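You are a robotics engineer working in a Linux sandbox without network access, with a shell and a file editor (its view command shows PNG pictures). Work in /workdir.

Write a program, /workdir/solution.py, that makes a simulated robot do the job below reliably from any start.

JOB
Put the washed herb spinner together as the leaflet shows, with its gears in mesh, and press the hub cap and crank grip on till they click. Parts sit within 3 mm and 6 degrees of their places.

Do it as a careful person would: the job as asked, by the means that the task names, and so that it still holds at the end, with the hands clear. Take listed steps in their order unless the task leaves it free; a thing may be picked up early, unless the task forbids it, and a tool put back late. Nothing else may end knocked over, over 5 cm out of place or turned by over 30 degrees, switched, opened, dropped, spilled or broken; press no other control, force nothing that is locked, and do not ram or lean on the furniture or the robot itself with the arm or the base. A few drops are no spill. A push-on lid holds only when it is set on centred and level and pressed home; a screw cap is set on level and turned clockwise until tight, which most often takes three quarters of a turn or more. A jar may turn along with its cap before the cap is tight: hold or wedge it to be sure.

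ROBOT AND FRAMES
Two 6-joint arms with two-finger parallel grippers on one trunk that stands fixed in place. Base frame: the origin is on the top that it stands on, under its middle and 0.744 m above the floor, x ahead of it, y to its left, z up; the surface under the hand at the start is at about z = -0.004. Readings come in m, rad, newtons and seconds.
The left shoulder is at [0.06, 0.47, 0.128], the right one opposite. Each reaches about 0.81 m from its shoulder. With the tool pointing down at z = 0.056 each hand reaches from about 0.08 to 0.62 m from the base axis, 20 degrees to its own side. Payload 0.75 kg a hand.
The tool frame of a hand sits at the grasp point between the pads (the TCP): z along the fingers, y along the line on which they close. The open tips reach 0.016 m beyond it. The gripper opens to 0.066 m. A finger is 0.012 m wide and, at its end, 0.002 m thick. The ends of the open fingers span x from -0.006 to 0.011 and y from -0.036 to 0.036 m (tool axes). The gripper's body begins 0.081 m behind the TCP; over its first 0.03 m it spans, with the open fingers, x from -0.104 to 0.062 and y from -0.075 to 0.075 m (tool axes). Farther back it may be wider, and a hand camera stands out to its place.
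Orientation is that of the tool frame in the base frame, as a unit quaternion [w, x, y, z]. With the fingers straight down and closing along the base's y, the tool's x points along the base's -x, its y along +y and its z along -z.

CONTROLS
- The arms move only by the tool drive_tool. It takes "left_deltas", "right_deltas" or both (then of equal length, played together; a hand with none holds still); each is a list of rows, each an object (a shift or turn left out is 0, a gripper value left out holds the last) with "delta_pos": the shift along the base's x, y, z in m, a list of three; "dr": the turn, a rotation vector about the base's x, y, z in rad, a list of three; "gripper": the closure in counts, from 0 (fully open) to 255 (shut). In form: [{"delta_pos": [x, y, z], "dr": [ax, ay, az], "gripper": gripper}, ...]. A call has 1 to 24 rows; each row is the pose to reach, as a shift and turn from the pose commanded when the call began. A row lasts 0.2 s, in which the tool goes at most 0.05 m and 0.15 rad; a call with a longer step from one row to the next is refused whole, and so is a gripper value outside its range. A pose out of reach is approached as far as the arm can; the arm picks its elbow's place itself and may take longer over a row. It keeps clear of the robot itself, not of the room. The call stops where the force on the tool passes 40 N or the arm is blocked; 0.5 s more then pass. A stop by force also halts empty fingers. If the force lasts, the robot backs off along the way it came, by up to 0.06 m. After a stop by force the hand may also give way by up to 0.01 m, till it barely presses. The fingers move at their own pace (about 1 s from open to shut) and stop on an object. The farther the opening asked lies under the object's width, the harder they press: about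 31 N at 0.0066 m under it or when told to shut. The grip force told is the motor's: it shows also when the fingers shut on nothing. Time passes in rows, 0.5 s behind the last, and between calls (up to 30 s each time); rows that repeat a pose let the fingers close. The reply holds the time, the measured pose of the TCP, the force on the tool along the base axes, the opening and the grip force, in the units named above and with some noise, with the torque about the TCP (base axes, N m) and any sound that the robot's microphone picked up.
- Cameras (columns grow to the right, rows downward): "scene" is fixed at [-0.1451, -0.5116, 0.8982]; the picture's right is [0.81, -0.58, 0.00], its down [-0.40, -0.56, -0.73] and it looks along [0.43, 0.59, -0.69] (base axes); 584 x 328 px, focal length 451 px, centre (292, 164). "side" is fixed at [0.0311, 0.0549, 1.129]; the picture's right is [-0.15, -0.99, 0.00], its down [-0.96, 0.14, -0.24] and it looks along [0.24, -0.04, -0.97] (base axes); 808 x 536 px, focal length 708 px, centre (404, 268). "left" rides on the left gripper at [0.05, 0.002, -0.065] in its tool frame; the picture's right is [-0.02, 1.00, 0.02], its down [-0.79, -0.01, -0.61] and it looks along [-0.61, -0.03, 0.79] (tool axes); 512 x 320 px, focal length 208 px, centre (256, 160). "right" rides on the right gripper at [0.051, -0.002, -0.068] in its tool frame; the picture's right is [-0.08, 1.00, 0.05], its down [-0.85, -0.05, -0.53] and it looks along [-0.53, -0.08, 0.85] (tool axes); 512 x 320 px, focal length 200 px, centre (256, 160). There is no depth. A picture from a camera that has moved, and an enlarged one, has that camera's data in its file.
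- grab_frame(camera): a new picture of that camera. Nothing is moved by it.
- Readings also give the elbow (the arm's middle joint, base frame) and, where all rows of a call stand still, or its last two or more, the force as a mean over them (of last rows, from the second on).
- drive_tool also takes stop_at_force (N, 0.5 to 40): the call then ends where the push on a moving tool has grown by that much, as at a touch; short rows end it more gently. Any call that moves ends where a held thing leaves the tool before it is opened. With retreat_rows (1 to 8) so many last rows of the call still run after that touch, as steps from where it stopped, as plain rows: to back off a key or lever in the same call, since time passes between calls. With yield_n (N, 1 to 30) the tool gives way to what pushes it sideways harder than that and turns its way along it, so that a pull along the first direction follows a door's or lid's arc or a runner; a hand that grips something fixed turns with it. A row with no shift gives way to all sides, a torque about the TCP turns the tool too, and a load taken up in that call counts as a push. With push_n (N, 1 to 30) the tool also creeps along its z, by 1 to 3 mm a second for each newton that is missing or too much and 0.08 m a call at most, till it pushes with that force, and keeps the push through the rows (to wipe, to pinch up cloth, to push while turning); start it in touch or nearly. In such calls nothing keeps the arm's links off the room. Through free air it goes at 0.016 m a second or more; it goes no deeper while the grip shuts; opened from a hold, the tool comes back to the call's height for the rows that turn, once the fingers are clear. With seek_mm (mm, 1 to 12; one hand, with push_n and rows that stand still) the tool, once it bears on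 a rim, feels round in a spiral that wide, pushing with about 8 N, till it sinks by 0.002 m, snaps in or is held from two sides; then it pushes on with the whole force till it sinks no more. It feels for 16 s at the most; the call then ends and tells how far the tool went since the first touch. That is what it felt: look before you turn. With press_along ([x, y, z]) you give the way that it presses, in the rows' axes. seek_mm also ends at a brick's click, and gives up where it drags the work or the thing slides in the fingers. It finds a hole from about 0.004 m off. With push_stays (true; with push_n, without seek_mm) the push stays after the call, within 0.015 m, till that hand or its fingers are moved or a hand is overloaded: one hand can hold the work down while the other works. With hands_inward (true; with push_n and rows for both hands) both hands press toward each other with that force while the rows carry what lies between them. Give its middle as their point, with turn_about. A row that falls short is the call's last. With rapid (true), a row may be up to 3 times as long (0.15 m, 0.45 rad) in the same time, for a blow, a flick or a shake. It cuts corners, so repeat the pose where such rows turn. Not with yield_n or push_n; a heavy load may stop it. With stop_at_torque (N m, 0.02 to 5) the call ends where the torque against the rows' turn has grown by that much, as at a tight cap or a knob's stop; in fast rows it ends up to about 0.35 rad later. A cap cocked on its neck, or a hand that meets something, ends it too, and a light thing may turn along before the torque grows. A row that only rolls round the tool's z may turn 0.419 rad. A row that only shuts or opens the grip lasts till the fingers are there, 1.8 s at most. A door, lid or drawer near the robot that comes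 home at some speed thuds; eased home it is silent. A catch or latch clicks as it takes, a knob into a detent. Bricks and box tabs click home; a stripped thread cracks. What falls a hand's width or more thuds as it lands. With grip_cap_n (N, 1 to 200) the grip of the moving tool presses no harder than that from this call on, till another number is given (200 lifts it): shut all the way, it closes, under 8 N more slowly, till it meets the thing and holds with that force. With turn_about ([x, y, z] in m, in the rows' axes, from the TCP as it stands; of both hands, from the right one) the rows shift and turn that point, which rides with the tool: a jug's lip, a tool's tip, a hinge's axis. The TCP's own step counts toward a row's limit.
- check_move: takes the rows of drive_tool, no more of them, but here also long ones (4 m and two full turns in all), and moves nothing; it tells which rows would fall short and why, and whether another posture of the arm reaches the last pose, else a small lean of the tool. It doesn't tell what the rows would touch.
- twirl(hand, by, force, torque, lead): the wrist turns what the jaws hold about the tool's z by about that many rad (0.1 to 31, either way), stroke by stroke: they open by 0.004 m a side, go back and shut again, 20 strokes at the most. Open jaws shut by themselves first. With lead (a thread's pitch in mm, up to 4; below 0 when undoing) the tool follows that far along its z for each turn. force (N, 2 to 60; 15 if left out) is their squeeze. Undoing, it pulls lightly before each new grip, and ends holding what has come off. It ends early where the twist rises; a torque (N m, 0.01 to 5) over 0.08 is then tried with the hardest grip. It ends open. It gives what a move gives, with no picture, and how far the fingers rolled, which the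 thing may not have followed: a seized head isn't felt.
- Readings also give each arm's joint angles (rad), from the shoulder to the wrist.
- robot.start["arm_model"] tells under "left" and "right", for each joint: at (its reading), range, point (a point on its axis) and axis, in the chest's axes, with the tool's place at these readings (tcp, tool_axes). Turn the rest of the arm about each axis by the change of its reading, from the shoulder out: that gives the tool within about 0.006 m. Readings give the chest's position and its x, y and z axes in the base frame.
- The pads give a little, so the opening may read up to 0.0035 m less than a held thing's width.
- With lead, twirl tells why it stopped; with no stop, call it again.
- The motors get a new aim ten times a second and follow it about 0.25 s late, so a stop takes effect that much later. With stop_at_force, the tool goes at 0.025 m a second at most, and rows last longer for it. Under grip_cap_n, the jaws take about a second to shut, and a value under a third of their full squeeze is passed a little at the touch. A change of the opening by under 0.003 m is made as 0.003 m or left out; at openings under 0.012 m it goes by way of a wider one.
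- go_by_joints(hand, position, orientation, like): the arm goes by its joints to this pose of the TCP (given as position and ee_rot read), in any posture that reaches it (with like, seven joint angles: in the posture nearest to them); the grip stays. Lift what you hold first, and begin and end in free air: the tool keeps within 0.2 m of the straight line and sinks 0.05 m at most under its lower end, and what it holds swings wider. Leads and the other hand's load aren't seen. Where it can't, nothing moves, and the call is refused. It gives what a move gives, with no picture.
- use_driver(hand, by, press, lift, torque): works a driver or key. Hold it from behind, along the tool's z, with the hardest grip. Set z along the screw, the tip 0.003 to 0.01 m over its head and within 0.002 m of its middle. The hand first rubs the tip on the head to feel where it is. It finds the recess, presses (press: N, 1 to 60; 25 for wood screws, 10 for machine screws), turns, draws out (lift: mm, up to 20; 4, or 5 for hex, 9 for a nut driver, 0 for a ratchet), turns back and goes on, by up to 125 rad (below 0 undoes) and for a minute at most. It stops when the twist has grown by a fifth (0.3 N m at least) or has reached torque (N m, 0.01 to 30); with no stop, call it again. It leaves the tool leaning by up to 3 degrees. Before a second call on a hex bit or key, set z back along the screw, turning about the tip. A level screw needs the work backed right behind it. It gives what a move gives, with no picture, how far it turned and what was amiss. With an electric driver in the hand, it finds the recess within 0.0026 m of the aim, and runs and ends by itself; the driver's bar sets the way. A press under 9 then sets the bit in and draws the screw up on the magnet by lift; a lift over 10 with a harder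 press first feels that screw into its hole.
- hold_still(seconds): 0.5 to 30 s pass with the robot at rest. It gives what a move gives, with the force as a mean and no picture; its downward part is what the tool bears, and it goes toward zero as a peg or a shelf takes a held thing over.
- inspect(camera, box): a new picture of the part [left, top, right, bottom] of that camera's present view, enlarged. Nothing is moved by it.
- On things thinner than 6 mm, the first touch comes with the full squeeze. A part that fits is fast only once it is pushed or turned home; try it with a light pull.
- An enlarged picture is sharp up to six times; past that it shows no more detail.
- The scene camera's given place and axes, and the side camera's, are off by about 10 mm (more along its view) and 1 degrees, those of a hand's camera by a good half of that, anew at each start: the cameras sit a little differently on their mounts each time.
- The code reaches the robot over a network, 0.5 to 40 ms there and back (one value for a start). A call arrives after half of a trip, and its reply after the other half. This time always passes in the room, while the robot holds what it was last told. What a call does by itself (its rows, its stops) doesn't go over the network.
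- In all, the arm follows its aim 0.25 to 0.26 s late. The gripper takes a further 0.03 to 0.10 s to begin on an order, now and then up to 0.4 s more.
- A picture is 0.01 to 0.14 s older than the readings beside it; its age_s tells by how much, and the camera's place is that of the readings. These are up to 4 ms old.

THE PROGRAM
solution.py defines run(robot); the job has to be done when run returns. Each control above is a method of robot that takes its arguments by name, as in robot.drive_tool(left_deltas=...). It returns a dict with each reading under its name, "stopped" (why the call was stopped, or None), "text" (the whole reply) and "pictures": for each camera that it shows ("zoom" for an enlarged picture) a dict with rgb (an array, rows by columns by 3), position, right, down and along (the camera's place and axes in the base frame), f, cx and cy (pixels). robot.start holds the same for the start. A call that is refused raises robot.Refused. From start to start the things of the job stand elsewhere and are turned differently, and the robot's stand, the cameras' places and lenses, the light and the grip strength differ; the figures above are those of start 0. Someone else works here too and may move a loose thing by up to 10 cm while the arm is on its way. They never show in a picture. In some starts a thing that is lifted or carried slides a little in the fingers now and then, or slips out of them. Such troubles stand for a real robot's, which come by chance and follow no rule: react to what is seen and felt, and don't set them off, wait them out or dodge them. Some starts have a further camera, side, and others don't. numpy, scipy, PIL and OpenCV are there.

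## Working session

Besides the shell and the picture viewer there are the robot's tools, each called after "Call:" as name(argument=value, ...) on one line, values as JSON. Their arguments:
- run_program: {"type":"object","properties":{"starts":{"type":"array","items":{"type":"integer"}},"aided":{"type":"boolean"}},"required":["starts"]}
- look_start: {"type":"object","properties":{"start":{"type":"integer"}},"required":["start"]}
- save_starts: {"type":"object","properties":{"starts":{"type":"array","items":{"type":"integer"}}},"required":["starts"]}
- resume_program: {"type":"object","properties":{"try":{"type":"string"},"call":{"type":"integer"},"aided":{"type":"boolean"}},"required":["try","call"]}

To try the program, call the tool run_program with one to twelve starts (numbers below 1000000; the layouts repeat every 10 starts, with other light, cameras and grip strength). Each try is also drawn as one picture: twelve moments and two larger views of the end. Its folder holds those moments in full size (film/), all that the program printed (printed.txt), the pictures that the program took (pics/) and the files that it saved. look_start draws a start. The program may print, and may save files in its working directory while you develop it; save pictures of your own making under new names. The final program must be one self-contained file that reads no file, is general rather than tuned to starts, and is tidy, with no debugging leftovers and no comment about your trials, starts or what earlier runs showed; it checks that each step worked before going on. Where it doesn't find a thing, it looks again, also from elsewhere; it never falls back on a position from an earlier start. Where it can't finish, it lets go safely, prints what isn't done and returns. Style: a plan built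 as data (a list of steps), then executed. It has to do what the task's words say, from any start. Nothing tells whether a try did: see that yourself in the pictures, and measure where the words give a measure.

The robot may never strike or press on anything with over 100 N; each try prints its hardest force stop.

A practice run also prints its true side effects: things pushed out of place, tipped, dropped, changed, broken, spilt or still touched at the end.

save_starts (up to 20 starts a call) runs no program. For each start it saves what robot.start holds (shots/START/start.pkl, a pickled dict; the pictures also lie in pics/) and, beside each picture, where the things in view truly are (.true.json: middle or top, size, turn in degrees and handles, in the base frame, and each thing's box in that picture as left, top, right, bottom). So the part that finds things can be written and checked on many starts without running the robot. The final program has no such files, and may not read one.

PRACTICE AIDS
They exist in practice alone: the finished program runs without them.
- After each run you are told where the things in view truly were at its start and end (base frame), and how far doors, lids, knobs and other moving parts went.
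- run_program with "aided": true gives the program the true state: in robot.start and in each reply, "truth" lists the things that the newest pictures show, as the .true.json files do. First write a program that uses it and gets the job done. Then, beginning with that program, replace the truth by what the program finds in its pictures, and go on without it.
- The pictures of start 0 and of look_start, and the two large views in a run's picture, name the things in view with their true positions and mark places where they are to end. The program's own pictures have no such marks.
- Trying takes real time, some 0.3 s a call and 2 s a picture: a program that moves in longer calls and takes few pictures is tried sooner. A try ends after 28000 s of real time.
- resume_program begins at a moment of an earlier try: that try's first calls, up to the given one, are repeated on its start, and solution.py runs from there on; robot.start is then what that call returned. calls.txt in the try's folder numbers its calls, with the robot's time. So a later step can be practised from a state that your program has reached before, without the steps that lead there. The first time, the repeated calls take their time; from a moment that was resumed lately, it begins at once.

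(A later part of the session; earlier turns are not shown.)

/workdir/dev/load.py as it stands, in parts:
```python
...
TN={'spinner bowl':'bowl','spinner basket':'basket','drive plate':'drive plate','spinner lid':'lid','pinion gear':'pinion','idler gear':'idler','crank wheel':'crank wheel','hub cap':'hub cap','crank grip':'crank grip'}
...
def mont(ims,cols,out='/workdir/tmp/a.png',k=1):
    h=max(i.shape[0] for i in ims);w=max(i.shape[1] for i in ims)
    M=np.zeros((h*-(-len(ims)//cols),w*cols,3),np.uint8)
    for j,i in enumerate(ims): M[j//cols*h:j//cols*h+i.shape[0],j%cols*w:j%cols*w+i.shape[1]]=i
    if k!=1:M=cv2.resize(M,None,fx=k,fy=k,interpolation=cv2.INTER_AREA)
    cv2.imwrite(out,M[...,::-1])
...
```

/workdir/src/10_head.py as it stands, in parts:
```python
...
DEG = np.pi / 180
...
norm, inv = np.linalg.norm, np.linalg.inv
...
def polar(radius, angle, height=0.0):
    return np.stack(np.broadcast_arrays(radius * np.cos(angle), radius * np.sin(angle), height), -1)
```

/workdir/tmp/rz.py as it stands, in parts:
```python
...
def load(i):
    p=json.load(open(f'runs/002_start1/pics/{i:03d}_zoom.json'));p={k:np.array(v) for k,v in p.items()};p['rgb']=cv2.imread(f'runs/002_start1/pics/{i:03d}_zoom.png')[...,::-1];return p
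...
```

```bash
cd /workdir && cat src/40_arm.py dev/hook.py dev/load.py dev/lg.py
```

```text
# ---------------------------------------------------------------- the arms

class Setback(Exception):
    """A step did not work out and has to be begun again."""


class Chain:
    """The kinematics of one arm."""
    JOINTS = [0, 1, 3, 4, 5, 6]
    LEAST_ELBOW = 0.4
    SOFTNESS = np.array([[0, 0, 0], [30, 30, 10], [0, 31, 40], [0, 0, 0], [0, 0, 31], [0, 0, 0]]) * 1e-3

    def __init__(self, start, side):
        model, chest = start["arm_model"][side], np.array(start["chest position"])
        self.rest, self.limits, points, axes = (np.array(model[key], float)[self.JOINTS]
                                                for key in ("at", "range", "point", "axis"))
        self.points, self.axes = points + chest, unit(axes)
        self.spins = np.array([np.cross(np.eye(3), axis) for axis in self.axes])
        self.rest_tool = pose(Rotation.from_matrix(np.array(model["tool_axes"]).T).as_matrix(), model["tcp"] + chest)
        self.shoulder = self.points[1]
        self.limits[2, 0] = self.LEAST_ELBOW

    def links(self, joints):
        turns = (joints - self.rest)[:, None, None]
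        turns = np.eye(3) + np.sin(turns) * self.spins + (1 - np.cos(turns)) * self.spins @ self.spins
        frames = [np.eye(4)]
        for turn, point in zip(turns, self.points):
            frames.append(frames[-1] @ pose(turn, point - turn @ point))
        return np.array(frames[1:])

    def forward(self, joints):
        return self.links(joints)[-1] @ self.rest_tool

    def skeleton(self, joints):
        """The joints' axes, a point on each, and the TCP."""
        frames = self.links(joints)
        axes = np.einsum("kij,kj->ki", frames[:, :3, :3], self.axes)
        points = np.einsum("kij,kj->ki", frames[:, :3, :3], self.points) + frames[:, :3, 3]
        return axes, points, (frames[-1] @ self.rest_tool)[:3, 3]

    def jacobian(self, joints):
        axes, points, tcp = self.skeleton(joints)
        return np.c_[np.cross(axes, tcp - points), axes].T

    def droop(self, joints):
        """How far each joint's aim has to lead it to bear the arm's own weight."""
        axes, points, tcp = self.skeleton(joints)
        limbs = np.diff([points[1], points[2], points[4], tcp], axis=0)
        return (self.SOFTNESS * np.cross(axes[:, None], limbs)[..., 2]).sum(1)

    def inverse(self, goal, joints):
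        for _ in range(25):
            error = difference(goal, self.forward(joints))
            if np.abs(error).max() < 1e-6:
                break
            slope = self.jacobian(joints)
            step = np.linalg.solve(slope.T @ slope + 1e-5 * np.eye(6), slope.T @ error)
            joints = np.clip(joints + step * min(1, 0.5 / np.abs(step).max()), *self.limits.T)
        return joints


class Arm:
    """One arm with its gripper and camera. Its moves take up the joints' friction in advance."""
    FRICTION = np.array([4.2, 7.5, 6.5, 1.8, 1.6, 4.0]) * 1e-3
    FINE = [1, 3, 4, 5]
    FULL_OPENING = 66.1 * MM

    def __init__(self, robot, side):
        self.robot, self.side, self.chain = robot, side, Chain(robot.start, side)
        self.offsets, self.strain, self.lead, self.friction = np.zeros(6), np.zeros(6), np.zeros(6), self.FRICTION
        self.last_way, self.last_lag, self.reversals = np.zeros(6), np.zeros(6), np.zeros(6)
        self._take(robot.start)
        self._reset_aim(self.chain.droop(self.reading))
        self.mount = inv(self.tool) @ Picture(robot.start["pictures"][side]).camera

    def _take(self, reply):
        self.reply = reply
        self.reading = np.array(reply[self.side + "_joint angles"], float)[Chain.JOINTS]
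        self.opening = reply[self.side + "_grip_width"]

    def _reset_aim(self, lead):
        self.wanted, self.aim, self.strain = self.reading, self.reading + lead, np.zeros(6)

    def _rebase(self):
        """Takes the place where the arm has come to rest as the one that its present aim stands for."""
        self.wanted = self.reading
        self.lead = self.aim - self.reading - self.strain - self.chain.droop(self.reading)

    @property
    def joints(self):
        return self.reading + self.offsets

    @property
    def tool(self):
        return self.chain.forward(self.joints)

    @property
    def goal(self):
        """Where the tool would be if nothing held it back."""
        return self.chain.forward(self.wanted + self.offsets)

    def heading(self, point):
        return bearing(point[:2] - self.chain.shoulder[:2])

    def _drive(self, rows, **options):
        self._take(self.robot.drive_tool(**{self.side + "_deltas": rows}, **options))
        note_reply(self)  #dbg

    def _send(self, aims, **options):
        """Sends joint aims as rows of tool poses."""
        for first in range(0, len(aims), 24):
            batch, origin = aims[first:first + 24], self.chain.forward(self.aim)
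            changes = [difference(self.chain.forward(aim), origin).tolist() for aim in batch]
            self.aim = batch[-1]
            self._drive([{"delta_pos": c[:3], "dr": c[3:]} for c in changes], **options)
            if self.reply["stopped"] or "short" in self.reply["text"]:
                self._reset_aim(self.chain.droop(self.reading))
                raise Setback(f"the {self.side} arm stopped: {self.reply['stopped'] or 'out of reach'}")

    def _follow(self, path, **options):
        """Takes the joints along a path, each aim leading by the friction in its direction of travel."""
        aims, anchor = [], path[0]
        travel = np.ptp(path, axis=0)
        for joints in path[1:]:
            moving = np.abs(joints - anchor) > np.minimum(0.5e-3, travel / 20)
            self.strain = np.where(moving, np.sign(joints - anchor) * self.friction, self.strain) * (travel > 0.4e-3)
            anchor, self.wanted = np.where(moving, joints, anchor), joints - self.offsets
            aims.append(self.wanted + self.chain.droop(self.wanted) + self.lead + self.strain)
        before = self.reading
        self._send(aims + aims[-1:], **options)
        self._learn_friction(self.reading - before)

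    def _learn_friction(self, moved):
        """A joint that has turned back shows its friction in how far its lag has changed."""
        lag = self.aim - self.reading - self.chain.droop(self.reading)
        way = np.sign(self.strain) * (moved * np.sign(self.strain) > 1.5e-3)
        if np.abs(moved[1:3]).max() > 0.2:
            self.last_way = np.zeros(6)
        turned = way * self.last_way < 0
        self.reversals += turned
        surprise = np.clip(way * (lag - self.last_lag) / 2 - 0.3e-3 - self.friction, -3e-3, 3e-3)
        self.friction = np.clip(self.friction + turned * surprise / np.minimum(self.reversals + 1.5, 6),
                                0.1e-3, 2 * self.FRICTION)
        self.last_way, self.last_lag = np.where(way, way, self.last_way), np.where(way, lag, self.last_lag)

    def move(self, *goals, speed=0.16, touching=False, **options):
        """Moves the tool through poses in straight lines. In touch it goes on from its goal, not from its place."""
        if not touching:
            self._rebase()
        path = [self.wanted + self.offsets]
        for goal in goals:
            origin = self.chain.forward(path[-1])
            change = difference(goal, origin)
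            length = max(norm(change[:3]), 0.3 * norm(change[3:])) / (0.2 * speed)
            paces = np.ones(1) if length < 0.4 else np.r_[0.35, np.ones(int(length + 0.3)), 0.35]
            for share in np.cumsum(paces) / paces.sum():
                path.append(self.chain.inverse(nudged(origin, change * share), path[-1]))
        self._follow(path, **options)
        note("   move", self.side, change * U, "miss", difference(self.tool, goal) * U, "W", self.friction * 1e3)  #dbg

    def trim(self, point, shift, spin=0.0, touching=False, **options):
        """Shifts a point of the tool finely. The waist and the elbow, whose steps are coarse, stay still."""
        if not touching:
            self._rebase()
        joints, step = self.wanted + self.offsets, np.zeros(6)
        slope = self.chain.jacobian(joints)[:, self.FINE]
        at_point = slope[:3] + np.cross(slope[3:].T, point - self.tool[:3, 3]).T
        step[self.FINE] = np.linalg.solve(np.vstack([at_point, slope[5]]), np.r_[shift, spin])
        rows = int(max(norm(shift) / (3 * MM), abs(spin) / (4 * DEG))) + 1
        self._follow(np.linspace(joints, joints + step, rows + 1), **options)
        note("   trim", np.array(shift) / MM, spin / DEG, "miss", difference(self.tool, self.goal)[:3] / MM)  #dbg

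    def grip(self, opening, **options):
        counts = int(np.clip(round(255 * (1 - opening / self.FULL_OPENING)), 0, 255))
        self._drive([{"gripper": counts}] * 2, **options)

    def look(self, scale):
        """A new view of the hand's camera, in which the fingers hide what they cover."""
        reply = self.robot.grab_frame(camera=self.side)
        view = View(Picture(reply["pictures"][self.side]), self.tool @ self.mount, scale)
        view.screen(Fingers(self.opening), self.tool, MM)
        view.source = lambda box: self.robot.inspect(camera=self.side, box=box)["pictures"]["zoom"]
        return view

    def calibrate(self):
        """Finds where the camera really sits, from the dark outline of the open fingers."""
        view, fingers, tool = self.look(1.0), Fingers(self.opening), self.tool
        view.screens = []
        picture, points = view.pictures[0], view.local(apply(tool, fingers.points * MM))
        cores = np.array([fingers.place((2, 2, 4), side) for side in np.sign(fingers.points[:, 1])])
        pixels = picture.project(points)
        ahead = picture.project(view.local(apply(tool, (fingers.points + fingers.tangents) * MM)))
        inward = unit(ahead - pixels)[:, ::-1] * (2.5, -2.5)
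        inward *= np.sign(((picture.project(view.local(apply(tool, cores * MM))) - pixels) * inward).sum(1))[:, None]
        steps = np.arange(-15, 16) * MM
        shifts = np.stack(np.meshgrid(steps, steps, 1.5 * steps[::2]), -1).reshape(-1, 3)
        pixels, light = picture.project(points + shifts[:, None]), np.log(picture.rgb.max(-1) + 12)
        contrast = np.tanh(2 * (picture.sample(pixels - inward, light) - picture.sample(pixels + inward, light)))
        guess = shifted(tool, view.camera[:3, :3] @ shifts[contrast.mean(1).argmax()])
        fit = view.fit(fingers, guess, 3 * MM, 0.4 * DEG, 0.4 * DEG, reach=1.5 * MM)
        if fit.score > 0.6:
            self.mount = inv(fit.pose) @ view.camera
        return fit.score > 0.6


def facing(heading, lean=0.0):
    """The tool's axes with the fingers down, its camera looking along heading, and the tips leaning that way."""
    return rot_z(heading) @ rot((0, -lean, 0)) @ np.diag([-1.0, 1.0, -1.0])


import pickle,time
np.set_printoptions(precision=2,suppress=True,linewidth=200)
U=np.r_[[1e3]*3,[57.3]*3]
TN={'spinner bowl':'bowl','spinner basket':'basket','drive plate':'drive plate','spinner lid':'lid','pinion gear':'pinion','idler gear':'idler','crank wheel':'crank wheel','hub cap':'hub cap','crank grip':'crank grip'}
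DBG=dict(n=0,robot=None,log=None)
def note(*a):
    if DBG['log']: print(DBG['n'],*[round(float(x),2) if isinstance(x,float) else x for x in a],file=DBG['log'],flush=True)
def note_reply(arm):
    if DBG['log']: pickle.dump(dict(n=DBG['n'],side=arm.side,aim=arm.aim,q=arm.reading,strain=arm.strain,wanted=arm.wanted,off=arm.offsets,F=arm.reply[arm.side+'_wrist_force'],pos=arm.reply[arm.side+'_position']),DBG['views'])
    t=arm.reply['text'];odd=[l for l in t.split('\n') if l and not l.startswith(('left_','right_','chest','t:','left joints','right joints'))]
    if odd: note('   TEXT',' | '.join(odd)[:300])
    DBG.setdefault('plain',odd)
def keep(tag,view,items):
    if DBG['log']:
        pickle.dump(dict(n=DBG['n'],tag=tag,pics=[p.n for p in view.pictures],camera=view.camera,scale=view.scale/MM,items=items,screens=[(getattr(s,'half',None) or next((k for k,v in SHAPES.items() if v is s),None),b,c) for s,b,c in view.screens]),DBG['views']);DBG['views'].flush()
def snap(point,size=0.12,cams=('scene',)):
    r=DBG['robot']
    for c in cams:
        p=r.start['pictures'].get(c)
        if p is None: continue
        P=Picture(p);v=View(P,P.camera,1);v.source=lambda box:r.inspect(camera=c,box=box)['pictures']['zoom'];v.zoom(point,size);note('snap',c)
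class Counted:
    def __init__(s,r): s.r=r;s.start=r.start;s.Refused=r.Refused;DBG.update(robot=s,log=open('log.txt','w'),views=open('views.pkl','wb'),truth=r.start.get('truth'))
    def __getattr__(s,k):
        def call(**a):
            x=getattr(s.r,k)(**a);DBG['n']+=1
            for c,p in (x.get('pictures') or {}).items():p['n']=DBG['n']
            if x.get('truth'):DBG['truth']=x['truth']
            return x
        return call
_pi=Picture.__init__
def _pj(s,d): _pi(s,d);s.n=d.get('n')
Picture.__init__=_pj
def tpose(t): return pose(rot_z(t['yaw']*DEG),[*t['centre'][:2],t['foot_top_z'][0]])
def note_truth(kind):
    for t in DBG['truth'] or []:
        if TN.get(t['name'])==kind: note('   truth',kind,t['centre'],t['foot_top_z'],t['yaw'],t.get('tilt'))
if 'run' in globals():
    _run=run
    def run(robot): _run(Counted(robot))
import glob,pickle,sys,time
for _f in sorted(glob.glob('/workdir/src/*.py')): exec(compile(open(_f).read(),_f,'exec'))
np.set_printoptions(precision=2,suppress=True,linewidth=200)
U=np.r_[[1e3]*3,[57.3]*3]
TN={'spinner bowl':'bowl','spinner basket':'basket','drive plate':'drive plate','spinner lid':'lid','pinion gear':'pinion','idler gear':'idler','crank wheel':'crank wheel','hub cap':'hub cap','crank grip':'crank grip'}
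def tpose(t): return pose(rot_z(t['yaw']*DEG),[*t['centre'][:2],t['foot_top_z'][0]])
def gam(I,g=0.65): return (255*(np.clip(I,0,255)/255.)**g).astype(np.uint8)
def mont(ims,cols,out='/workdir/tmp/a.png',k=1):
    h=max(i.shape[0] for i in ims);w=max(i.shape[1] for i in ims)
    M=np.zeros((h*-(-len(ims)//cols),w*cols,3),np.uint8)
    for j,i in enumerate(ims): M[j//cols*h:j//cols*h+i.shape[0],j%cols*w:j%cols*w+i.shape[1]]=i
    if k!=1:M=cv2.resize(M,None,fx=k,fy=k,interpolation=cv2.INTER_AREA)
    cv2.imwrite(out,M[...,::-1])
def over(v,items,i=-1):
    P=v.pictures[i];I=np.ascontiguousarray(gam(P.rgb))
    for S,T in items:
        for u,w in P.project(v.local(v.outline(S,T)[0])): 
            if abs(u)<3000 and abs(w)<3000: cv2.circle(I,(int(round(u)),int(round(w))),1,(255,0,255),-1)
    return I
import json,os
class Run:
    def __init__(s,name):
        s.d=sorted(glob.glob(f'/workdir/runs/*{name}'))[-1]
        fs=sorted((f for f in glob.glob(s.d+'/pics/*.png') if not os.path.basename(f).startswith('000')),key=lambda f:int(os.path.basename(f).split('_')[0]))
        ns=[int(l.split()[0]) for l in open(s.d+'/calls.txt') if l[:1].isdigit() and ('grab_frame' in l or 'inspect' in l)]
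        s.files=dict(zip(ns[len(ns)-len(fs):],fs));s.views=[];s.arm=[]
        with open(s.d+'/views.pkl','rb') as f:
            while True:
                try:x=pickle.load(f);(s.views if 'pics' in x else s.arm).append(x)
                except EOFError:break
    def data(s,n):
        f=s.files[n];j=json.load(open(f[:-3]+'json'));j['rgb']=cv2.imread(f)[...,::-1];return j
    def img(s,n): return gam(cv2.imread(s.files[n])[...,::-1])
    def view(s,x):
        ps=[Picture(s.data(int(str(p).split('_')[0]))) for p in x['pics']];v=View(ps[0],x['camera'],x['scale']);v.pictures=ps
        v.screens=[(SHAPES[k] if isinstance(k,str) else Fingers(2*(k or 0)*MM),b,c) for k,b,c in x['screens']];return v
    def show(s,n,kind=None,i=-1):
        x=[x for x in s.views if x['n']<=n and (kind is None or x['items'][0][0]==kind)][-1];return over(s.view(x),[(SHAPES[k],T) for k,T in x['items']],i)
import sys,re,glob
d=sorted(glob.glob(f'/workdir/runs/*{sys.argv[1]}'))[-1];pat=sys.argv[2];lo,hi=(list(map(int,sys.argv[3:5]))+[99999])[:2] if len(sys.argv)>3 else (0,99999)
for l in open(d+'/log.txt'):
    if not l[:1].isdigit() or not lo<=int(l.split()[0])<=hi or not re.search(pat,l):continue
    l=re.sub(r'\[[^\]]*\]',lambda b:re.sub(r'-?\d+\.\d*',lambda m:('%.1f'%float(m.group())).replace('-0.0','0').replace('.0','') or '0',b.group()),l)
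    l=re.sub(r' +',' ',l).replace('[ ','[').replace(' ]',']').replace("'","");print(re.sub(r'F \[.*, (.*)\]',r'F\1',l).strip()[:200])
```

```bash
cd /workdir && cat dev/x2.py; echo ------; cat dev/x3.py; ls runs; cat shots/0/pics/000_scene.true.json | head -c 1500
```

```text
from scipy.optimize import least_squares
TIP=np.array([2.5,0,15])*MM
MARK={'pinion':('hex',60,20),'idler':('teeth',24,12),'lid':('pins',120,60),'crank wheel':('pins',360,120),'drive plate':('hex',60,20)}
class Part:
    def __init__(s,kind,p): s.kind=kind;s.pose=p;s.shape=SHAPES[kind]
class Job:
    def __init__(s,robot):
        s.robot=robot;s.a=Arm(robot,'left');s.b=Arm(robot,'right');s.scale=0.98
    def measure(s,arm,part,doubt,view=None,spin=False,tilt=2,zoom=True):
        view=view or arm.look(s.scale);S=part.shape;g=part.pose;pts=view.outline(S,g)[0]
        if zoom and len(pts):view.zoom(pts,doubt+2*MM)
        only=['body','shaft'] if spin else None
        if doubt>8*MM:g=view.search(S,g,doubt,10*MM,only)
        if doubt>2*MM:g=view.search(S,g,min(doubt,5*MM),4*MM,only)
        f=view.fit(S,g,4*MM,tilt*DEG,(0.01 if spin or part.kind not in MARK else 3)*DEG,only,reach=(5 if np.abs(S.points[:,0]).max()>30 else 2)*MM)
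        if spin and part.kind in MARK:
            tag,per,n=MARK[part.kind];g,lead=view.spin(S,f.pose,tag,per*DEG,n,0.5*MM if tag=='pins' else 0.15*MM);f=view.fit(S,g,2*MM,tilt*DEG,3*DEG,reach=1.5*MM);note('   spin lead',lead)
        note('  see',part.kind,f.score,f.count,{k:round(v,2) for k,v in f.scores.items()},'d',difference(f.pose,part.pose)*U,'z',f.pose[2,3]/MM,'tilt',f.pose[:2,2]/DEG,'yaw',bearing(f.pose[:3,0])/DEG)
        keep('see',view,[(part.kind,f.pose)]);part.pose=f.pose;return f,view
    def calib(s,arm,part):
        c=part.pose[:3,3];h=arm.heading(c);obs=[]
        for i,(u,v,z) in enumerate([(0.02,0,0.24),(0.0,0.06,0.16),(0.0,-0.06,0.16),(0.02,0,0.115)]):
            p=c+rot_z(h)@[u,v,z];arm.move(pose(facing(arm.heading(p)),p))
            if i==0:note('cal',arm.calibrate());arm.feel_friction()
            f,view=s.measure(arm,part,25*MM,tilt=4);obs.append((arm.reading,inv(view.camera)@f.pose))
        J=arm.chain.jacobian(arm.reading)[:3]
        def raw(x):
            W=np.array([arm.chain.forward(q+x[:6]*DEG)@arm.mount@pose(L[:3,:3],L[:3,3]*x[6]) for q,L in obs])
            return np.c_[(W[:,:3,3]-x[7:])/MM,W[:,:2,2]/DEG]
        x=least_squares(lambda x:np.r_[(raw(x)/[.5,.5,.6,.2,.2]).ravel(),x[:6]/[1,.5,.7,3,3,3],J@x[:6]*DEG/(2*MM)],np.r_[np.zeros(6),1,c],x_scale='jac').x
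        arm.offsets=x[:6]*DEG;s.scale*=x[6];part.pose=pose(None,x[7:]);note('offsets',x[:6],'scale',s.scale*100,(x[7:]-c)/MM,raw(x).ravel())
    def travel(s,arm,G,z):
        a=arm.tool;up=shifted(a,UP*max(0,z-a[2,3]));ov=shifted(G,UP*max(0,z-G[2,3]));arm.move(up,ov,G)
    def pick(s,arm,part,side=1,lean=0.0,dh=0):
        r,z,w,op={'basket':(61.6,52,3,26),'drive plate':(0,41,8,30),'lid':(50.65,17,3.3,22),'pinion':(0,10,19.6,36),'idler':(0,10,14,36),'crank wheel':(36,28.5,10,30),'hub cap':(0,3,22,40),'crank grip':(0,12,21,40)}[part.kind]
        h=arm.heading(part.pose[:3,3])+dh
        def G(up):
            if part.kind=='crank wheel':
                b=bearing(part.pose[:3,0]);hh=h+wrap(b+np.pi/2-h,np.pi)*(lean==0)
            else: hh=h;b=h+side*np.pi/2
            R=facing(hh,lean);return pose(R,part.pose[:3,3]+polar(r,b,z)*s.scale*MM-R@TIP+UP*up)
        arm.grip(op*MM);s.travel(arm,G(0.06),0.17);s.measure(arm,part,20*MM,spin=True)
        arm.move(G(0.022),speed=0.08);s.measure(arm,part,5*MM)
        arm.move(G(0.008),speed=0.03);s.measure(arm,part,2*MM)
        arm.move(G(0),speed=0.02);s.measure(arm,part,2*MM)
        e=G(0)[:3,3]-arm.tool[:3,3]
        if norm(e[:2])>0.8*MM:arm.trim(arm.tool[:3,3],e);s.measure(arm,part,2*MM)
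        before=inv(arm.tool)@part.pose
        arm.grip(0);note('grip',arm.opening/MM,w*s.scale,arm.reply[arm.side+'_grip_force']);s.measure(arm,part,3*MM,tilt=4)
        part.hand=inv(arm.tool)@part.pose;note('closed',difference(part.hand,before)*U)
        arm.move(shifted(arm.tool,UP*0.04),speed=0.06);part.pose=arm.tool@part.hand;s.measure(arm,part,5*MM,tilt=6);s.measure(arm,part,2*MM,tilt=6);snap(part.pose[:3,3]);note_truth(part.kind)
        part.hand=inv(arm.tool)@part.pose;note('lifted',difference(part.hand,before)*U,arm.opening/MM)
    def both(s,arm,part,base,doubt):
        part.pose=arm.tool@part.hand;view=arm.look(s.scale);s.measure(arm,part,2*MM,view);part.hand=inv(arm.tool)@part.pose
        view.screen(part.shape,part.pose)
        for p in s.placed:
            if p is not base:view.screen(p.shape,shifted(p.pose,base.pose[:3,3]-base.home))
        s.measure(arm,base,doubt,view)
    def place(s,arm,part,base,at,entry,drop=0.0,yaw=None):
        k=s.scale*MM;base.home=base.pose[:3,3].copy()
        seat=lambda up:apply(base.pose,np.array(at)*k+UP*up*MM)
        def spin(): return 0.0 if yaw is None else wrap(bearing(base.pose[:3,0])+yaw[0]-bearing(part.pose[:3,0]),yaw[1])
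        def G(up,turn=0):
            R=rot_z(turn)@part.pose[:3,:3];R=rot(swing(R[:,2],base.pose[:3,2]))@R
            return pose(R,seat(up))@inv(part.hand)
        def err():
            e=(part.pose[:3,3]-seat(0))/MM;note(' ERR',part.kind,e,'tilt',(part.pose[:2,2]-base.pose[:2,2])/DEG,'spin',spin()/DEG,'F',arm.reply['left_wrist_force']);return e
        t=wrap(arm.heading(seat(0))-bearing(-arm.tool[:3,0]))
        if yaw:t+=wrap(spin()-t,yaw[1])
        g=G(entry+25,t);s.travel(arm,g,g[2,3]+0.01);s.both(arm,part,base,15*MM);err()
        for up in(10,3):
            arm.move(G(entry+up,spin()),speed=0.03);s.both(arm,part,base,3*MM);e=err()
        for i in range(4):
            if norm(e[:2])<0.45:break
            arm.trim(part.pose[:3,3],-e*MM);s.both(arm,part,base,2*MM);e=err()
        snap(seat(entry))
        for i in range(12):
            step=min(e[2]-drop,max(6,entry/5));z=e[2]
            if step<0.7:break
            arm.move(shifted(arm.tool,-UP*step*MM-np.r_[e[:2],0]*MM*(norm(e[:2])>1)),speed=0.02);s.both(arm,part,base,2*MM);e=err()
            if z-e[2]<step-2.5:note('STUCK');snap(seat(0),0.05);break
        arm.grip(arm.opening+5*MM);s.measure(arm,part,5*MM);err();snap(seat(0))
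        arm.move(shifted(arm.tool,UP*0.02),speed=0.03);arm.move(shifted(arm.tool,UP*0.03));arm.grip(0.066);s.measure(arm,part,6*MM,spin=True);err();note_truth(part.kind);s.placed.append(part)
def run(robot):
    robot=Counted(robot);j=Job(robot);a=j.a
    P={}
    for t in robot.start['truth']:
        if t['name'] in TN:P.setdefault(TN[t['name']],[]).append(Part(TN[t['name']],tpose(t)))
    j.travel(j.b,pose(facing(0),[0.28,-0.47,0.27]),0.27);a.move(shifted(a.tool,UP*max(0,0.26-a.tool[2,3])))
    bowl,basket,plate,lid,pin,wheel=(P[k][0] for k in('bowl','basket','drive plate','lid','pinion','crank wheel'));j.calib(a,bowl);j.placed=[bowl]
    ln=lambda p:float(np.clip((norm(p.pose[:2,3]-a.chain.shoulder[:2])-0.54)/0.19,0,0.8))
    j.pick(a,basket);j.place(a,basket,bowl,(0,0,9),73,drop=4)
    j.pick(a,plate);j.place(a,plate,bowl,(0,0,65),17)
    j.pick(a,lid,lean=ln(lid));j.place(a,lid,bowl,(0,0,71),45)
    DBG['robot']=None
    pickle.dump(({k:[p.pose for p in v] for k,v in P.items()},j.scale,{k:v for k,v in a.__dict__.items() if k not in('robot','chain','reply')}),open('state.pkl','wb'))
------
from scipy.optimize import least_squares
TIP=np.array([2.5,0,15])*MM
MARK={'pinion':('hex',60,20),'idler':('teeth',24,12),'lid':('pins',120,60),'crank wheel':('pins',360,120),'drive plate':('hex',60,20)}
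class Part:
    def __init__(s,kind,p): s.kind=kind;s.pose=p;s.shape=SHAPES[kind]
class Job:
    def __init__(s,robot):
        s.robot=robot;s.a=Arm(robot,'left');s.b=Arm(robot,'right');s.scale=0.98
    def measure(s,arm,part,doubt,view=None,spin=False,tilt=2,zoom=True):
        view=view or arm.look(s.scale);S=part.shape;g=part.pose;pts=view.outline(S,g)[0]
        if zoom and len(pts):view.zoom(pts,doubt+2*MM)
        only=['body','shaft'] if spin else None
        if doubt>8*MM:g=view.search(S,g,doubt,10*MM,only)
        if doubt>2*MM:g=view.search(S,g,min(doubt,5*MM),4*MM,only)
        f=view.fit(S,g,4*MM,tilt*DEG,(0.01 if spin or part.kind not in MARK else 3)*DEG,only,reach=(5 if np.abs(S.points[:,0]).max()>30 else 2)*MM)
        if spin and part.kind in MARK:
            tag,per,n=MARK[part.kind];g,lead=view.spin(S,f.pose,tag,per*DEG,n,0.5*MM if tag=='pins' else 0.15*MM);f=view.fit(S,g,2*MM,tilt*DEG,3*DEG,reach=1.5*MM);note('   spin lead',lead)
        note('  see',part.kind,f.score,f.count,{k:round(v,2) for k,v in f.scores.items()},'d',difference(f.pose,part.pose)*U,'z',f.pose[2,3]/MM,'tilt',f.pose[:2,2]/DEG,'yaw',bearing(f.pose[:3,0])/DEG)
        keep('see',view,[(part.kind,f.pose)]);part.pose=f.pose;return f,view
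    def calib(s,arm,part):
        c=part.pose[:3,3];h=arm.heading(c);obs=[]
        for i,(u,v,z) in enumerate([(0.02,0,0.24),(0.0,0.06,0.16),(0.0,-0.06,0.16),(0.02,0,0.115)]):
            p=c+rot_z(h)@[u,v,z];arm.move(pose(facing(arm.heading(p)),p))
            if i==0:note('cal',arm.calibrate());arm.feel_friction()
            f,view=s.measure(arm,part,25*MM,tilt=4);obs.append((arm.reading,inv(view.camera)@f.pose))
        J=arm.chain.jacobian(arm.reading)[:3]
        def raw(x):
            W=np.array([arm.chain.forward(q+x[:6]*DEG)@arm.mount@pose(L[:3,:3],L[:3,3]*x[6]) for q,L in obs])
            return np.c_[(W[:,:3,3]-x[7:])/MM,W[:,:2,2]/DEG]
        x=least_squares(lambda x:np.r_[(raw(x)/[.5,.5,.6,.2,.2]).ravel(),x[:6]/[1,.5,.7,3,3,3],J@x[:6]*DEG/(2*MM)],np.r_[np.zeros(6),1,c],x_scale='jac').x
        arm.offsets=x[:6]*DEG;s.scale*=x[6];part.pose=pose(None,x[7:]);note('offsets',x[:6],'scale',s.scale*100,(x[7:]-c)/MM,raw(x).ravel())
    def travel(s,arm,G,z):
        a=arm.tool;up=shifted(a,UP*max(0,z-a[2,3]));ov=shifted(G,UP*max(0,z-G[2,3]));arm.move(up,ov,G)
    def pick(s,arm,part,side=1,lean=0.0,dh=0):
        r,z,w,op={'basket':(61.6,52,3,26),'drive plate':(0,41,8,30),'lid':(50.65,17,3.3,22),'pinion':(0,11,19.6,31),'idler':(0,10.5,14,26),'crank wheel':(36,30,10,26),'hub cap':(0,3,22,40),'crank grip':(0,12,21,40)}[part.kind]
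        h=arm.heading(part.pose[:3,3])+dh
        def G(up):
            if part.kind=='crank wheel':
                b=bearing(part.pose[:3,0]);hh=h+wrap(b+np.pi/2-h,np.pi)*(lean==0)
            else: hh=h;b=h+side*np.pi/2
            R=facing(hh,lean);return pose(R,part.pose[:3,3]+polar(r,b,z)*s.scale*MM-R@TIP+UP*up)
        arm.grip(op*MM);s.travel(arm,G(0.06),0.17);s.measure(arm,part,20*MM,spin=True)
        arm.move(G(0.022),speed=0.08);s.measure(arm,part,5*MM)
        arm.move(G(0.008),speed=0.03);s.measure(arm,part,2*MM)
        arm.move(G(0),speed=0.02);s.measure(arm,part,2*MM)
        e=G(0)[:3,3]-arm.tool[:3,3]
        if norm(e)>0.8*MM:arm.trim(arm.tool[:3,3],e);s.measure(arm,part,2*MM)
        before=inv(arm.tool)@part.pose
        arm.grip(0);note('grip',arm.opening/MM,w*s.scale,arm.reply[arm.side+'_grip_force']);s.measure(arm,part,3*MM,tilt=4)
        part.hand=inv(arm.tool)@part.pose;note('closed',difference(part.hand,before)*U)
        arm.move(shifted(arm.tool,UP*0.04),speed=0.06);part.pose=arm.tool@part.hand;s.measure(arm,part,5*MM,tilt=6);s.measure(arm,part,2*MM,tilt=6);snap(part.pose[:3,3]);note_truth(part.kind)
        part.hand=inv(arm.tool)@part.pose;note('lifted',difference(part.hand,before)*U,arm.opening/MM)
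    def both(s,arm,part,base,doubt):
        part.pose=arm.tool@part.hand;view=arm.look(s.scale);s.measure(arm,part,2*MM,view);part.hand=inv(arm.tool)@part.pose
        view.screen(part.shape,part.pose)
        for p in s.placed:
            if p is not base:view.screen(p.shape,shifted(p.pose,base.pose[:3,3]-base.home))
        s.measure(arm,base,doubt,view)
    def place(s,arm,part,base,at,entry,drop=0.0,yaw=None,press=False):
        k=s.scale*MM;base.home=base.pose[:3,3].copy()
        seat=lambda up:apply(base.pose,np.array(at)*k+UP*up*MM)
        def spin(): return 0.0 if yaw is None else wrap(bearing(base.pose[:3,0])+yaw[0]-bearing(part.pose[:3,0]),yaw[1])
        def G(up,turn=0):
            R=rot_z(turn)@part.pose[:3,:3];R=rot(swing(R[:,2],base.pose[:3,2]))@R
            return pose(R,seat(up))@inv(part.hand)
        def err():
            e=(part.pose[:3,3]-seat(0))/MM;note(' ERR',part.kind,e,'tilt',(part.pose[:2,2]-base.pose[:2,2])/DEG,'spin',spin()/DEG,'F',arm.reply['left_wrist_force']);return e
        t=wrap(arm.heading(seat(0))-bearing(-arm.tool[:3,0]))
        if yaw:t+=wrap(spin()-t,yaw[1])
        g=G(entry+25,t);s.travel(arm,g,g[2,3]+0.01);s.both(arm,part,base,15*MM);err()
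        for up in(10,3):
            arm.move(G(entry+up,spin()),speed=0.03);s.both(arm,part,base,3*MM);e=err()
        def fine(e,z):
            for i in range(5):
                if norm(e[:2])<0.4 and abs(e[2]-z)<1:break
                arm.trim(part.pose[:3,3],np.r_[-e[:2],(z-e[2])*(abs(z-e[2])>1)]*MM,spin());s.both(arm,part,base,2*MM);e=err()
            return e
        e=fine(e,entry+2)
        snap(seat(entry),0.04)
        for i in range(12):
            step=min(e[2]-drop,5);z=e[2]
            if step<0.7:break
            if i==0 or press: arm.trim(part.pose[:3,3],-UP*(step if i==0 else 3)*MM,touching=i>0)
            else: arm.move(shifted(arm.tool,-UP*step*MM),speed=0.02)
            s.both(arm,part,base,2*MM);e=err()
            if press:
                if arm.reply['left_wrist_force'][2]>33:break
            elif z-e[2]<step-3:note('STUCK');break
        snap(seat(0),0.04)
        if press:arm.move(arm.tool,touching=True)
        arm.grip(arm.opening+5*MM);s.measure(arm,part,5*MM);err();snap(seat(0))
        arm.move(shifted(arm.tool,UP*0.02),speed=0.03);arm.move(shifted(arm.tool,UP*0.03));arm.grip(0.066);s.measure(arm,part,6*MM,spin=True);err();note_truth(part.kind);s.placed.append(part)
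def run(robot):
    robot=Counted(robot);now=robot.start;robot.start=pickle.load(open('/workdir/runs/009_start23/log.pkl','rb'))[0];j=Job(robot);a=j.a;DBG['n']=235
    PP,j.scale,d=pickle.load(open('/workdir/runs/010_start23/state.pkl','rb'));a.__dict__.update(d);a.reply=now;a.friction=a.FRICTION
    P={k:[Part(k,p) for p in v] for k,v in PP.items()}
    bowl,basket,plate,lid,pin,wheel,cap,grip=(P[k][0] for k in('bowl','basket','drive plate','lid','pinion','crank wheel','hub cap','crank grip'));j.placed=[lid,plate]
    ln=lambda p:float(np.clip((norm(p.pose[:2,3]-a.chain.shoulder[:2])-0.56)/0.19,0,0.8))
    yaw=lambda p:bearing(p.pose[:3,0])-bearing(lid.pose[:3,0])
    v=a.look(j.scale);j.measure(a,lid,3*MM,v);v.screen(lid.shape,lid.pose);j.measure(a,plate,2*MM,v,spin=True)
    j.pick(a,pin,lean=0.42);j.place(a,pin,lid,(0,0,15),16.5,yaw=(yaw(plate),60*DEG))
    for k,p in enumerate(P['idler']):
        b=k*120*DEG;j.pick(a,p,dh=-1.7*(k==1));j.place(a,p,lid,polar(27,b,15),12,yaw=(b+np.pi+12*DEG-(yaw(pin)-b)*12/15,24*DEG))
    j.pick(a,wheel);j.place(a,wheel,lid,(0,0,15),14)
    for p,at,en in((cap,(0,0,24),8),(grip,(36,0,27),17)):
        j.pick(a,p);j.place(a,p,wheel,at,en,press=True,drop=-3)
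    pickle.dump(({k:[p.pose for p in v] for k,v in P.items()},j.scale,{k:v for k,v in a.__dict__.items() if k not in('robot','chain','reply')}),open('state.pkl','wb'))
002_start1
003_start0
004_start0
004_start1
004_start3
005_start0
006_start0
007_start0
008_start0
009_start20
009_start21
009_start22
009_start23
009_start24
009_start25
009_start26
009_start27
009_start28
009_start29
010_start23
011_start23
012_start23
013_start23
{"time_s": 0.0, "things": [{"name": "spinner bowl", "centre": [0.38, 0.183, 0.036], "size": [0.144, 0.144, 0.079], "yaw": -63.0, "tilt": 0, "foot_top_z": [-0.004, 0.075], "box": [270, 148, 326, 203]}, {"name": "spinner basket", "centre": [0.268, 0.36, 0.026], "size": [0.124, 0.124, 0.06], "yaw": -121.0, "tilt": 0, "foot_top_z": [-0.004, 0.056], "box": [205, 138, 250, 181]}, {"name": "drive plate", "centre": [0.453, 0.37, 0.023], "size": [0.123, 0.123, 0.053], "yaw": -97.0, "tilt": 0, "foot_top_z": [-0.004, 0.049], "box": [260, 127, 301, 154]}, {"name": "spinner lid", "centre": [0.459, -0.045, 0.009], "size": [0.152, 0.152, 0.026], "yaw": -102.0, "tilt": 0, "foot_top_z": [-0.004, 0.022], "box": [346, 201, 409, 251]}, {"name": "pinion gear", "centre": [0.518, 0.448, 0.005], "size": [0.026, 0.026, 0.017], "yaw": -72.0, "tilt": 0, "foot_top_z": [-0.004, 0.013], "box": [279, 115, 287, 123]}, {"name": "idler gear", "centre": [0.269, -0.138, 0.005], "size": [0.032, 0.032, 0.017], "yaw": -94.0, "tilt": 0, "foot_top_z": [-0.004, 0.013], "box": [337, 285, 351, 299]}, {"name": "idler gear", "centre": [0.26, 0.169, 0.005], "size": [0.032, 0.032, 0.017], "yaw": -111.0, "tilt": 0, "foot_top_z": [-0.004, 0.013], "box": [258, 204, 270, 215]}, {"name": "idler gear", "centre": [0.256, 0.121, 0.005], "size": [0.032, 0.032, 0.017], "yaw": -63.0, "tilt": 0, "foot_top_z":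 [-0.004, 0.013], "box": [267, 216, 279, 227]}, {"name": "crank wheel", "centre": [0.322, -0.016, 0.017], "size": [0.093, 0.093,
```

View /workdir/start0/pics/000_side.png

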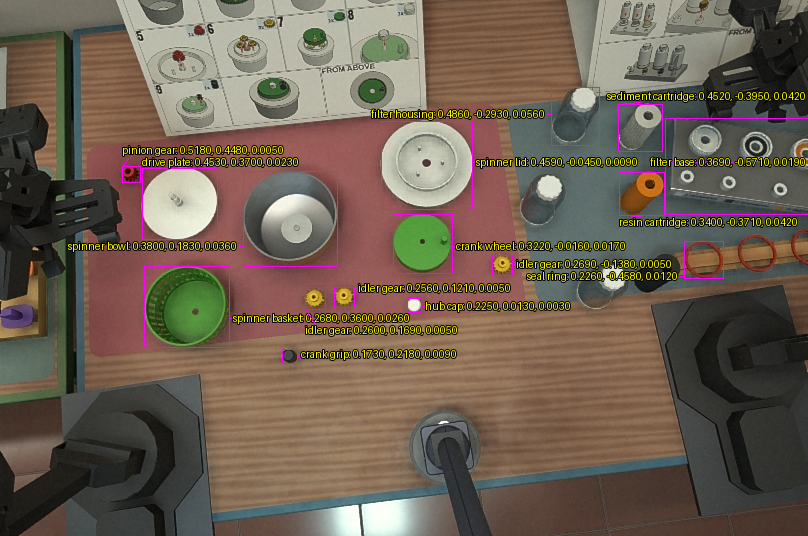

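```bash
cd /workdir && cat > tmp/lay.py <<'E'
exec(open('dev/load.py').read())
import json,glob
ims=[];L={}
for s in range(10):
    T={}
    for f in glob.glob(f'shots/{s}/pics/*.true.json')+glob.glob(f'shots/{s+10}/pics/*.true.json'):
        for t in json.load(open(f))['things']:
            key=(t['name'],round(t['centre'][0]*50),round(t['centre'][1]*50))
            if not any(k[0]==key[0] and norm(np.subtract(v['centre'][:2],t['centre'][:2]))<0.02 for k,v in T.items()):T[key]=t
    L[s]=list(T.values())
    I=np.full((330,520,3),255,np.uint8);k=500
    px=lambda x,y:(int((0.64-y)*k),int((0.64-x)*k))
    for sh in (0.47,-0.47):
        for r in(0.54,0.6):cv2.circle(I,px(0.06,sh),int(r*k),(200,200,200),1)
    C={'bowl':(90,90,90),'basket':(0,200,0),'drive plate':(0,180,220),'lid':(0,0,255),'pinion':(255,0,0),'idler':(220,180,0),'crank wheel':(0,120,0),'hub cap':(255,0,255),'crank grip':(0,0,0)}
    for t in T.values():
        if t['name'] in TN: cv2.circle(I,px(*t['centre'][:2]),int(t['size'][0]/2*k),C[TN[t['name']]],2)
        else:
            b=cv2.boxPoints((px(*t['centre'][:2]),(t['size'][1]*k,t['size'][0]*k),-t['yaw']));cv2.polylines(I,[b.astype(int)],True,(170,120,120),1)
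        if TN.get(t['name'])=='crank wheel':
            p=np.array(t['centre'])+polar(0.035,t['yaw']*DEG);cv2.circle(I,px(*p[:2]),2,(0,120,0),2)
    cv2.putText(I,f"{s} n={sum(t['name'] in TN for t in T.values())}",(5,320),0,0.6,(0,0,0));ims.append(I)
pickle.dump(L,open('tmp/layouts.pkl','wb'))
mont(ims,3)
E
python tmp/lay.py
```

```text
(no output)
```

View /workdir/tmp/a.png

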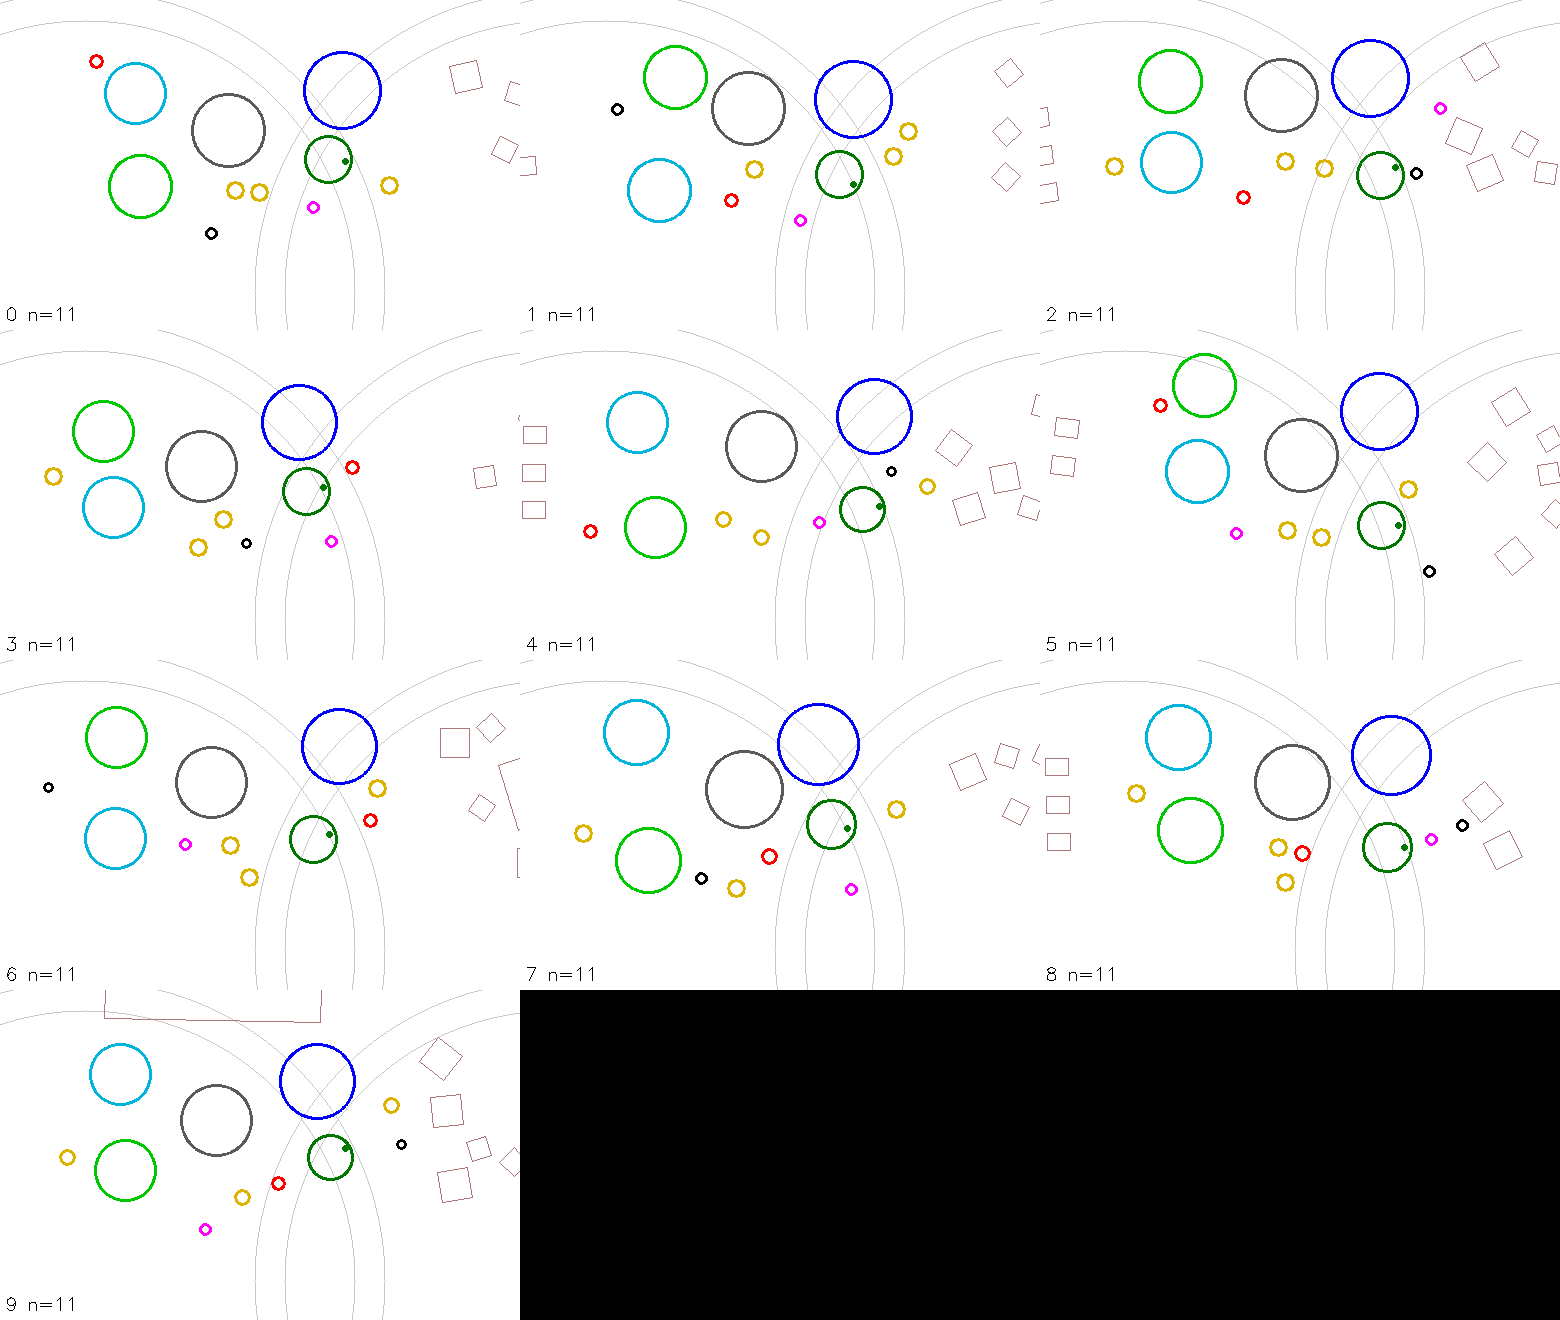

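```bash
cd /workdir && cat dev/x1.py && cat > tmp/s.py <<'E'
exec(open('dev/load.py').read())
ims=[]
for s,ks in((20,(0,2,4)),(22,(0,2,4)),(25,(0,2,4)),(28,(0,2,4))):
    st,log,fx=pickle.load(open(f'runs/009_start{s}/log.pkl','rb'))
    if s==20:print(type(log[0]),[k for k in log[0]] if isinstance(log[0],dict) else len(log[0]),type(fx))
    for k in ks: ims.append(np.asarray(log[k]['pic']['rgb']))
mont(ims,3)
E
python tmp/s.py
```

```text
import pickle
np.set_printoptions(precision=2,suppress=True,linewidth=200)
TN={'spinner bowl':'bowl','spinner basket':'basket','drive plate':'drive plate','spinner lid':'lid','pinion gear':'pinion','idler gear':'idler','crank wheel':'crank wheel','hub cap':'hub cap','crank grip':'crank grip'}
U=np.r_[[1e3]*3,[57.3]*3]
def run(robot):
    a=Arm(robot,'left');b=Arm(robot,'right');log=[]
    T=[t for t in robot.start['truth'] if t['name'] in TN]
    def rec(a):
        r=robot.grab_frame(camera=a.side)
        log.append(dict(side=a.side,q=a.reading,aimq=a.aimed_joints,strain=a.strain,mount=a.mount,pic=r['pictures'][a.side],truth=r.get('truth'),w=a.opening))
    for c,views in ((a,[(0.33,0.42,0.26,0,0.3),(0.48,0.40,0.26,0,0.3),(0.45,0.2,0.26,0,0.4),(0.30,0.25,0.26,0,0.3),(0.25,0.05,0.26,0,0.4),(0.40,0.03,0.24,0,0.6),(0.38,0.2,0.16,0,0),(0.38,0.36,0.14,0,0)]),(b,[(0.25,-0.12,0.26,0,0.4),(0.42,-0.1,0.26,0,0.5),(0.30,0.0,0.16,0,0.2)])):
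        c.move(shifted(c.tool,UP*max(0,0.26-c.tool[2,3])))
        for i,(x,y,z,h,l) in enumerate(views):
            p=np.array([x,y,z]);G=pose(facing(c.heading(p)+h,l),p);c.move(G);print(difference(c.tool,G)*U)
            if i<2:
                m=c.mount;print(c.calibrate(),difference(c.mount,m)*U)
            rec(c)
        if c is a: c.move(pose(facing(0.2),[0.25,0.5,0.28]))
    b.move(pose(facing(1),[0.25,-0.1,0.28]),pose(facing(0),[0.25,-0.45,0.28]))
    fx={c:robot.grab_frame(camera=c) for c in robot.start['pictures'] if c in('scene','side')}
    pickle.dump((robot.start,log,fx),open('log.pkl','wb'))
<class 'dict'> ['side', 'q', 'aimq', 'strain', 'mount', 'pic', 'truth', 'w'] <class 'dict'>
```

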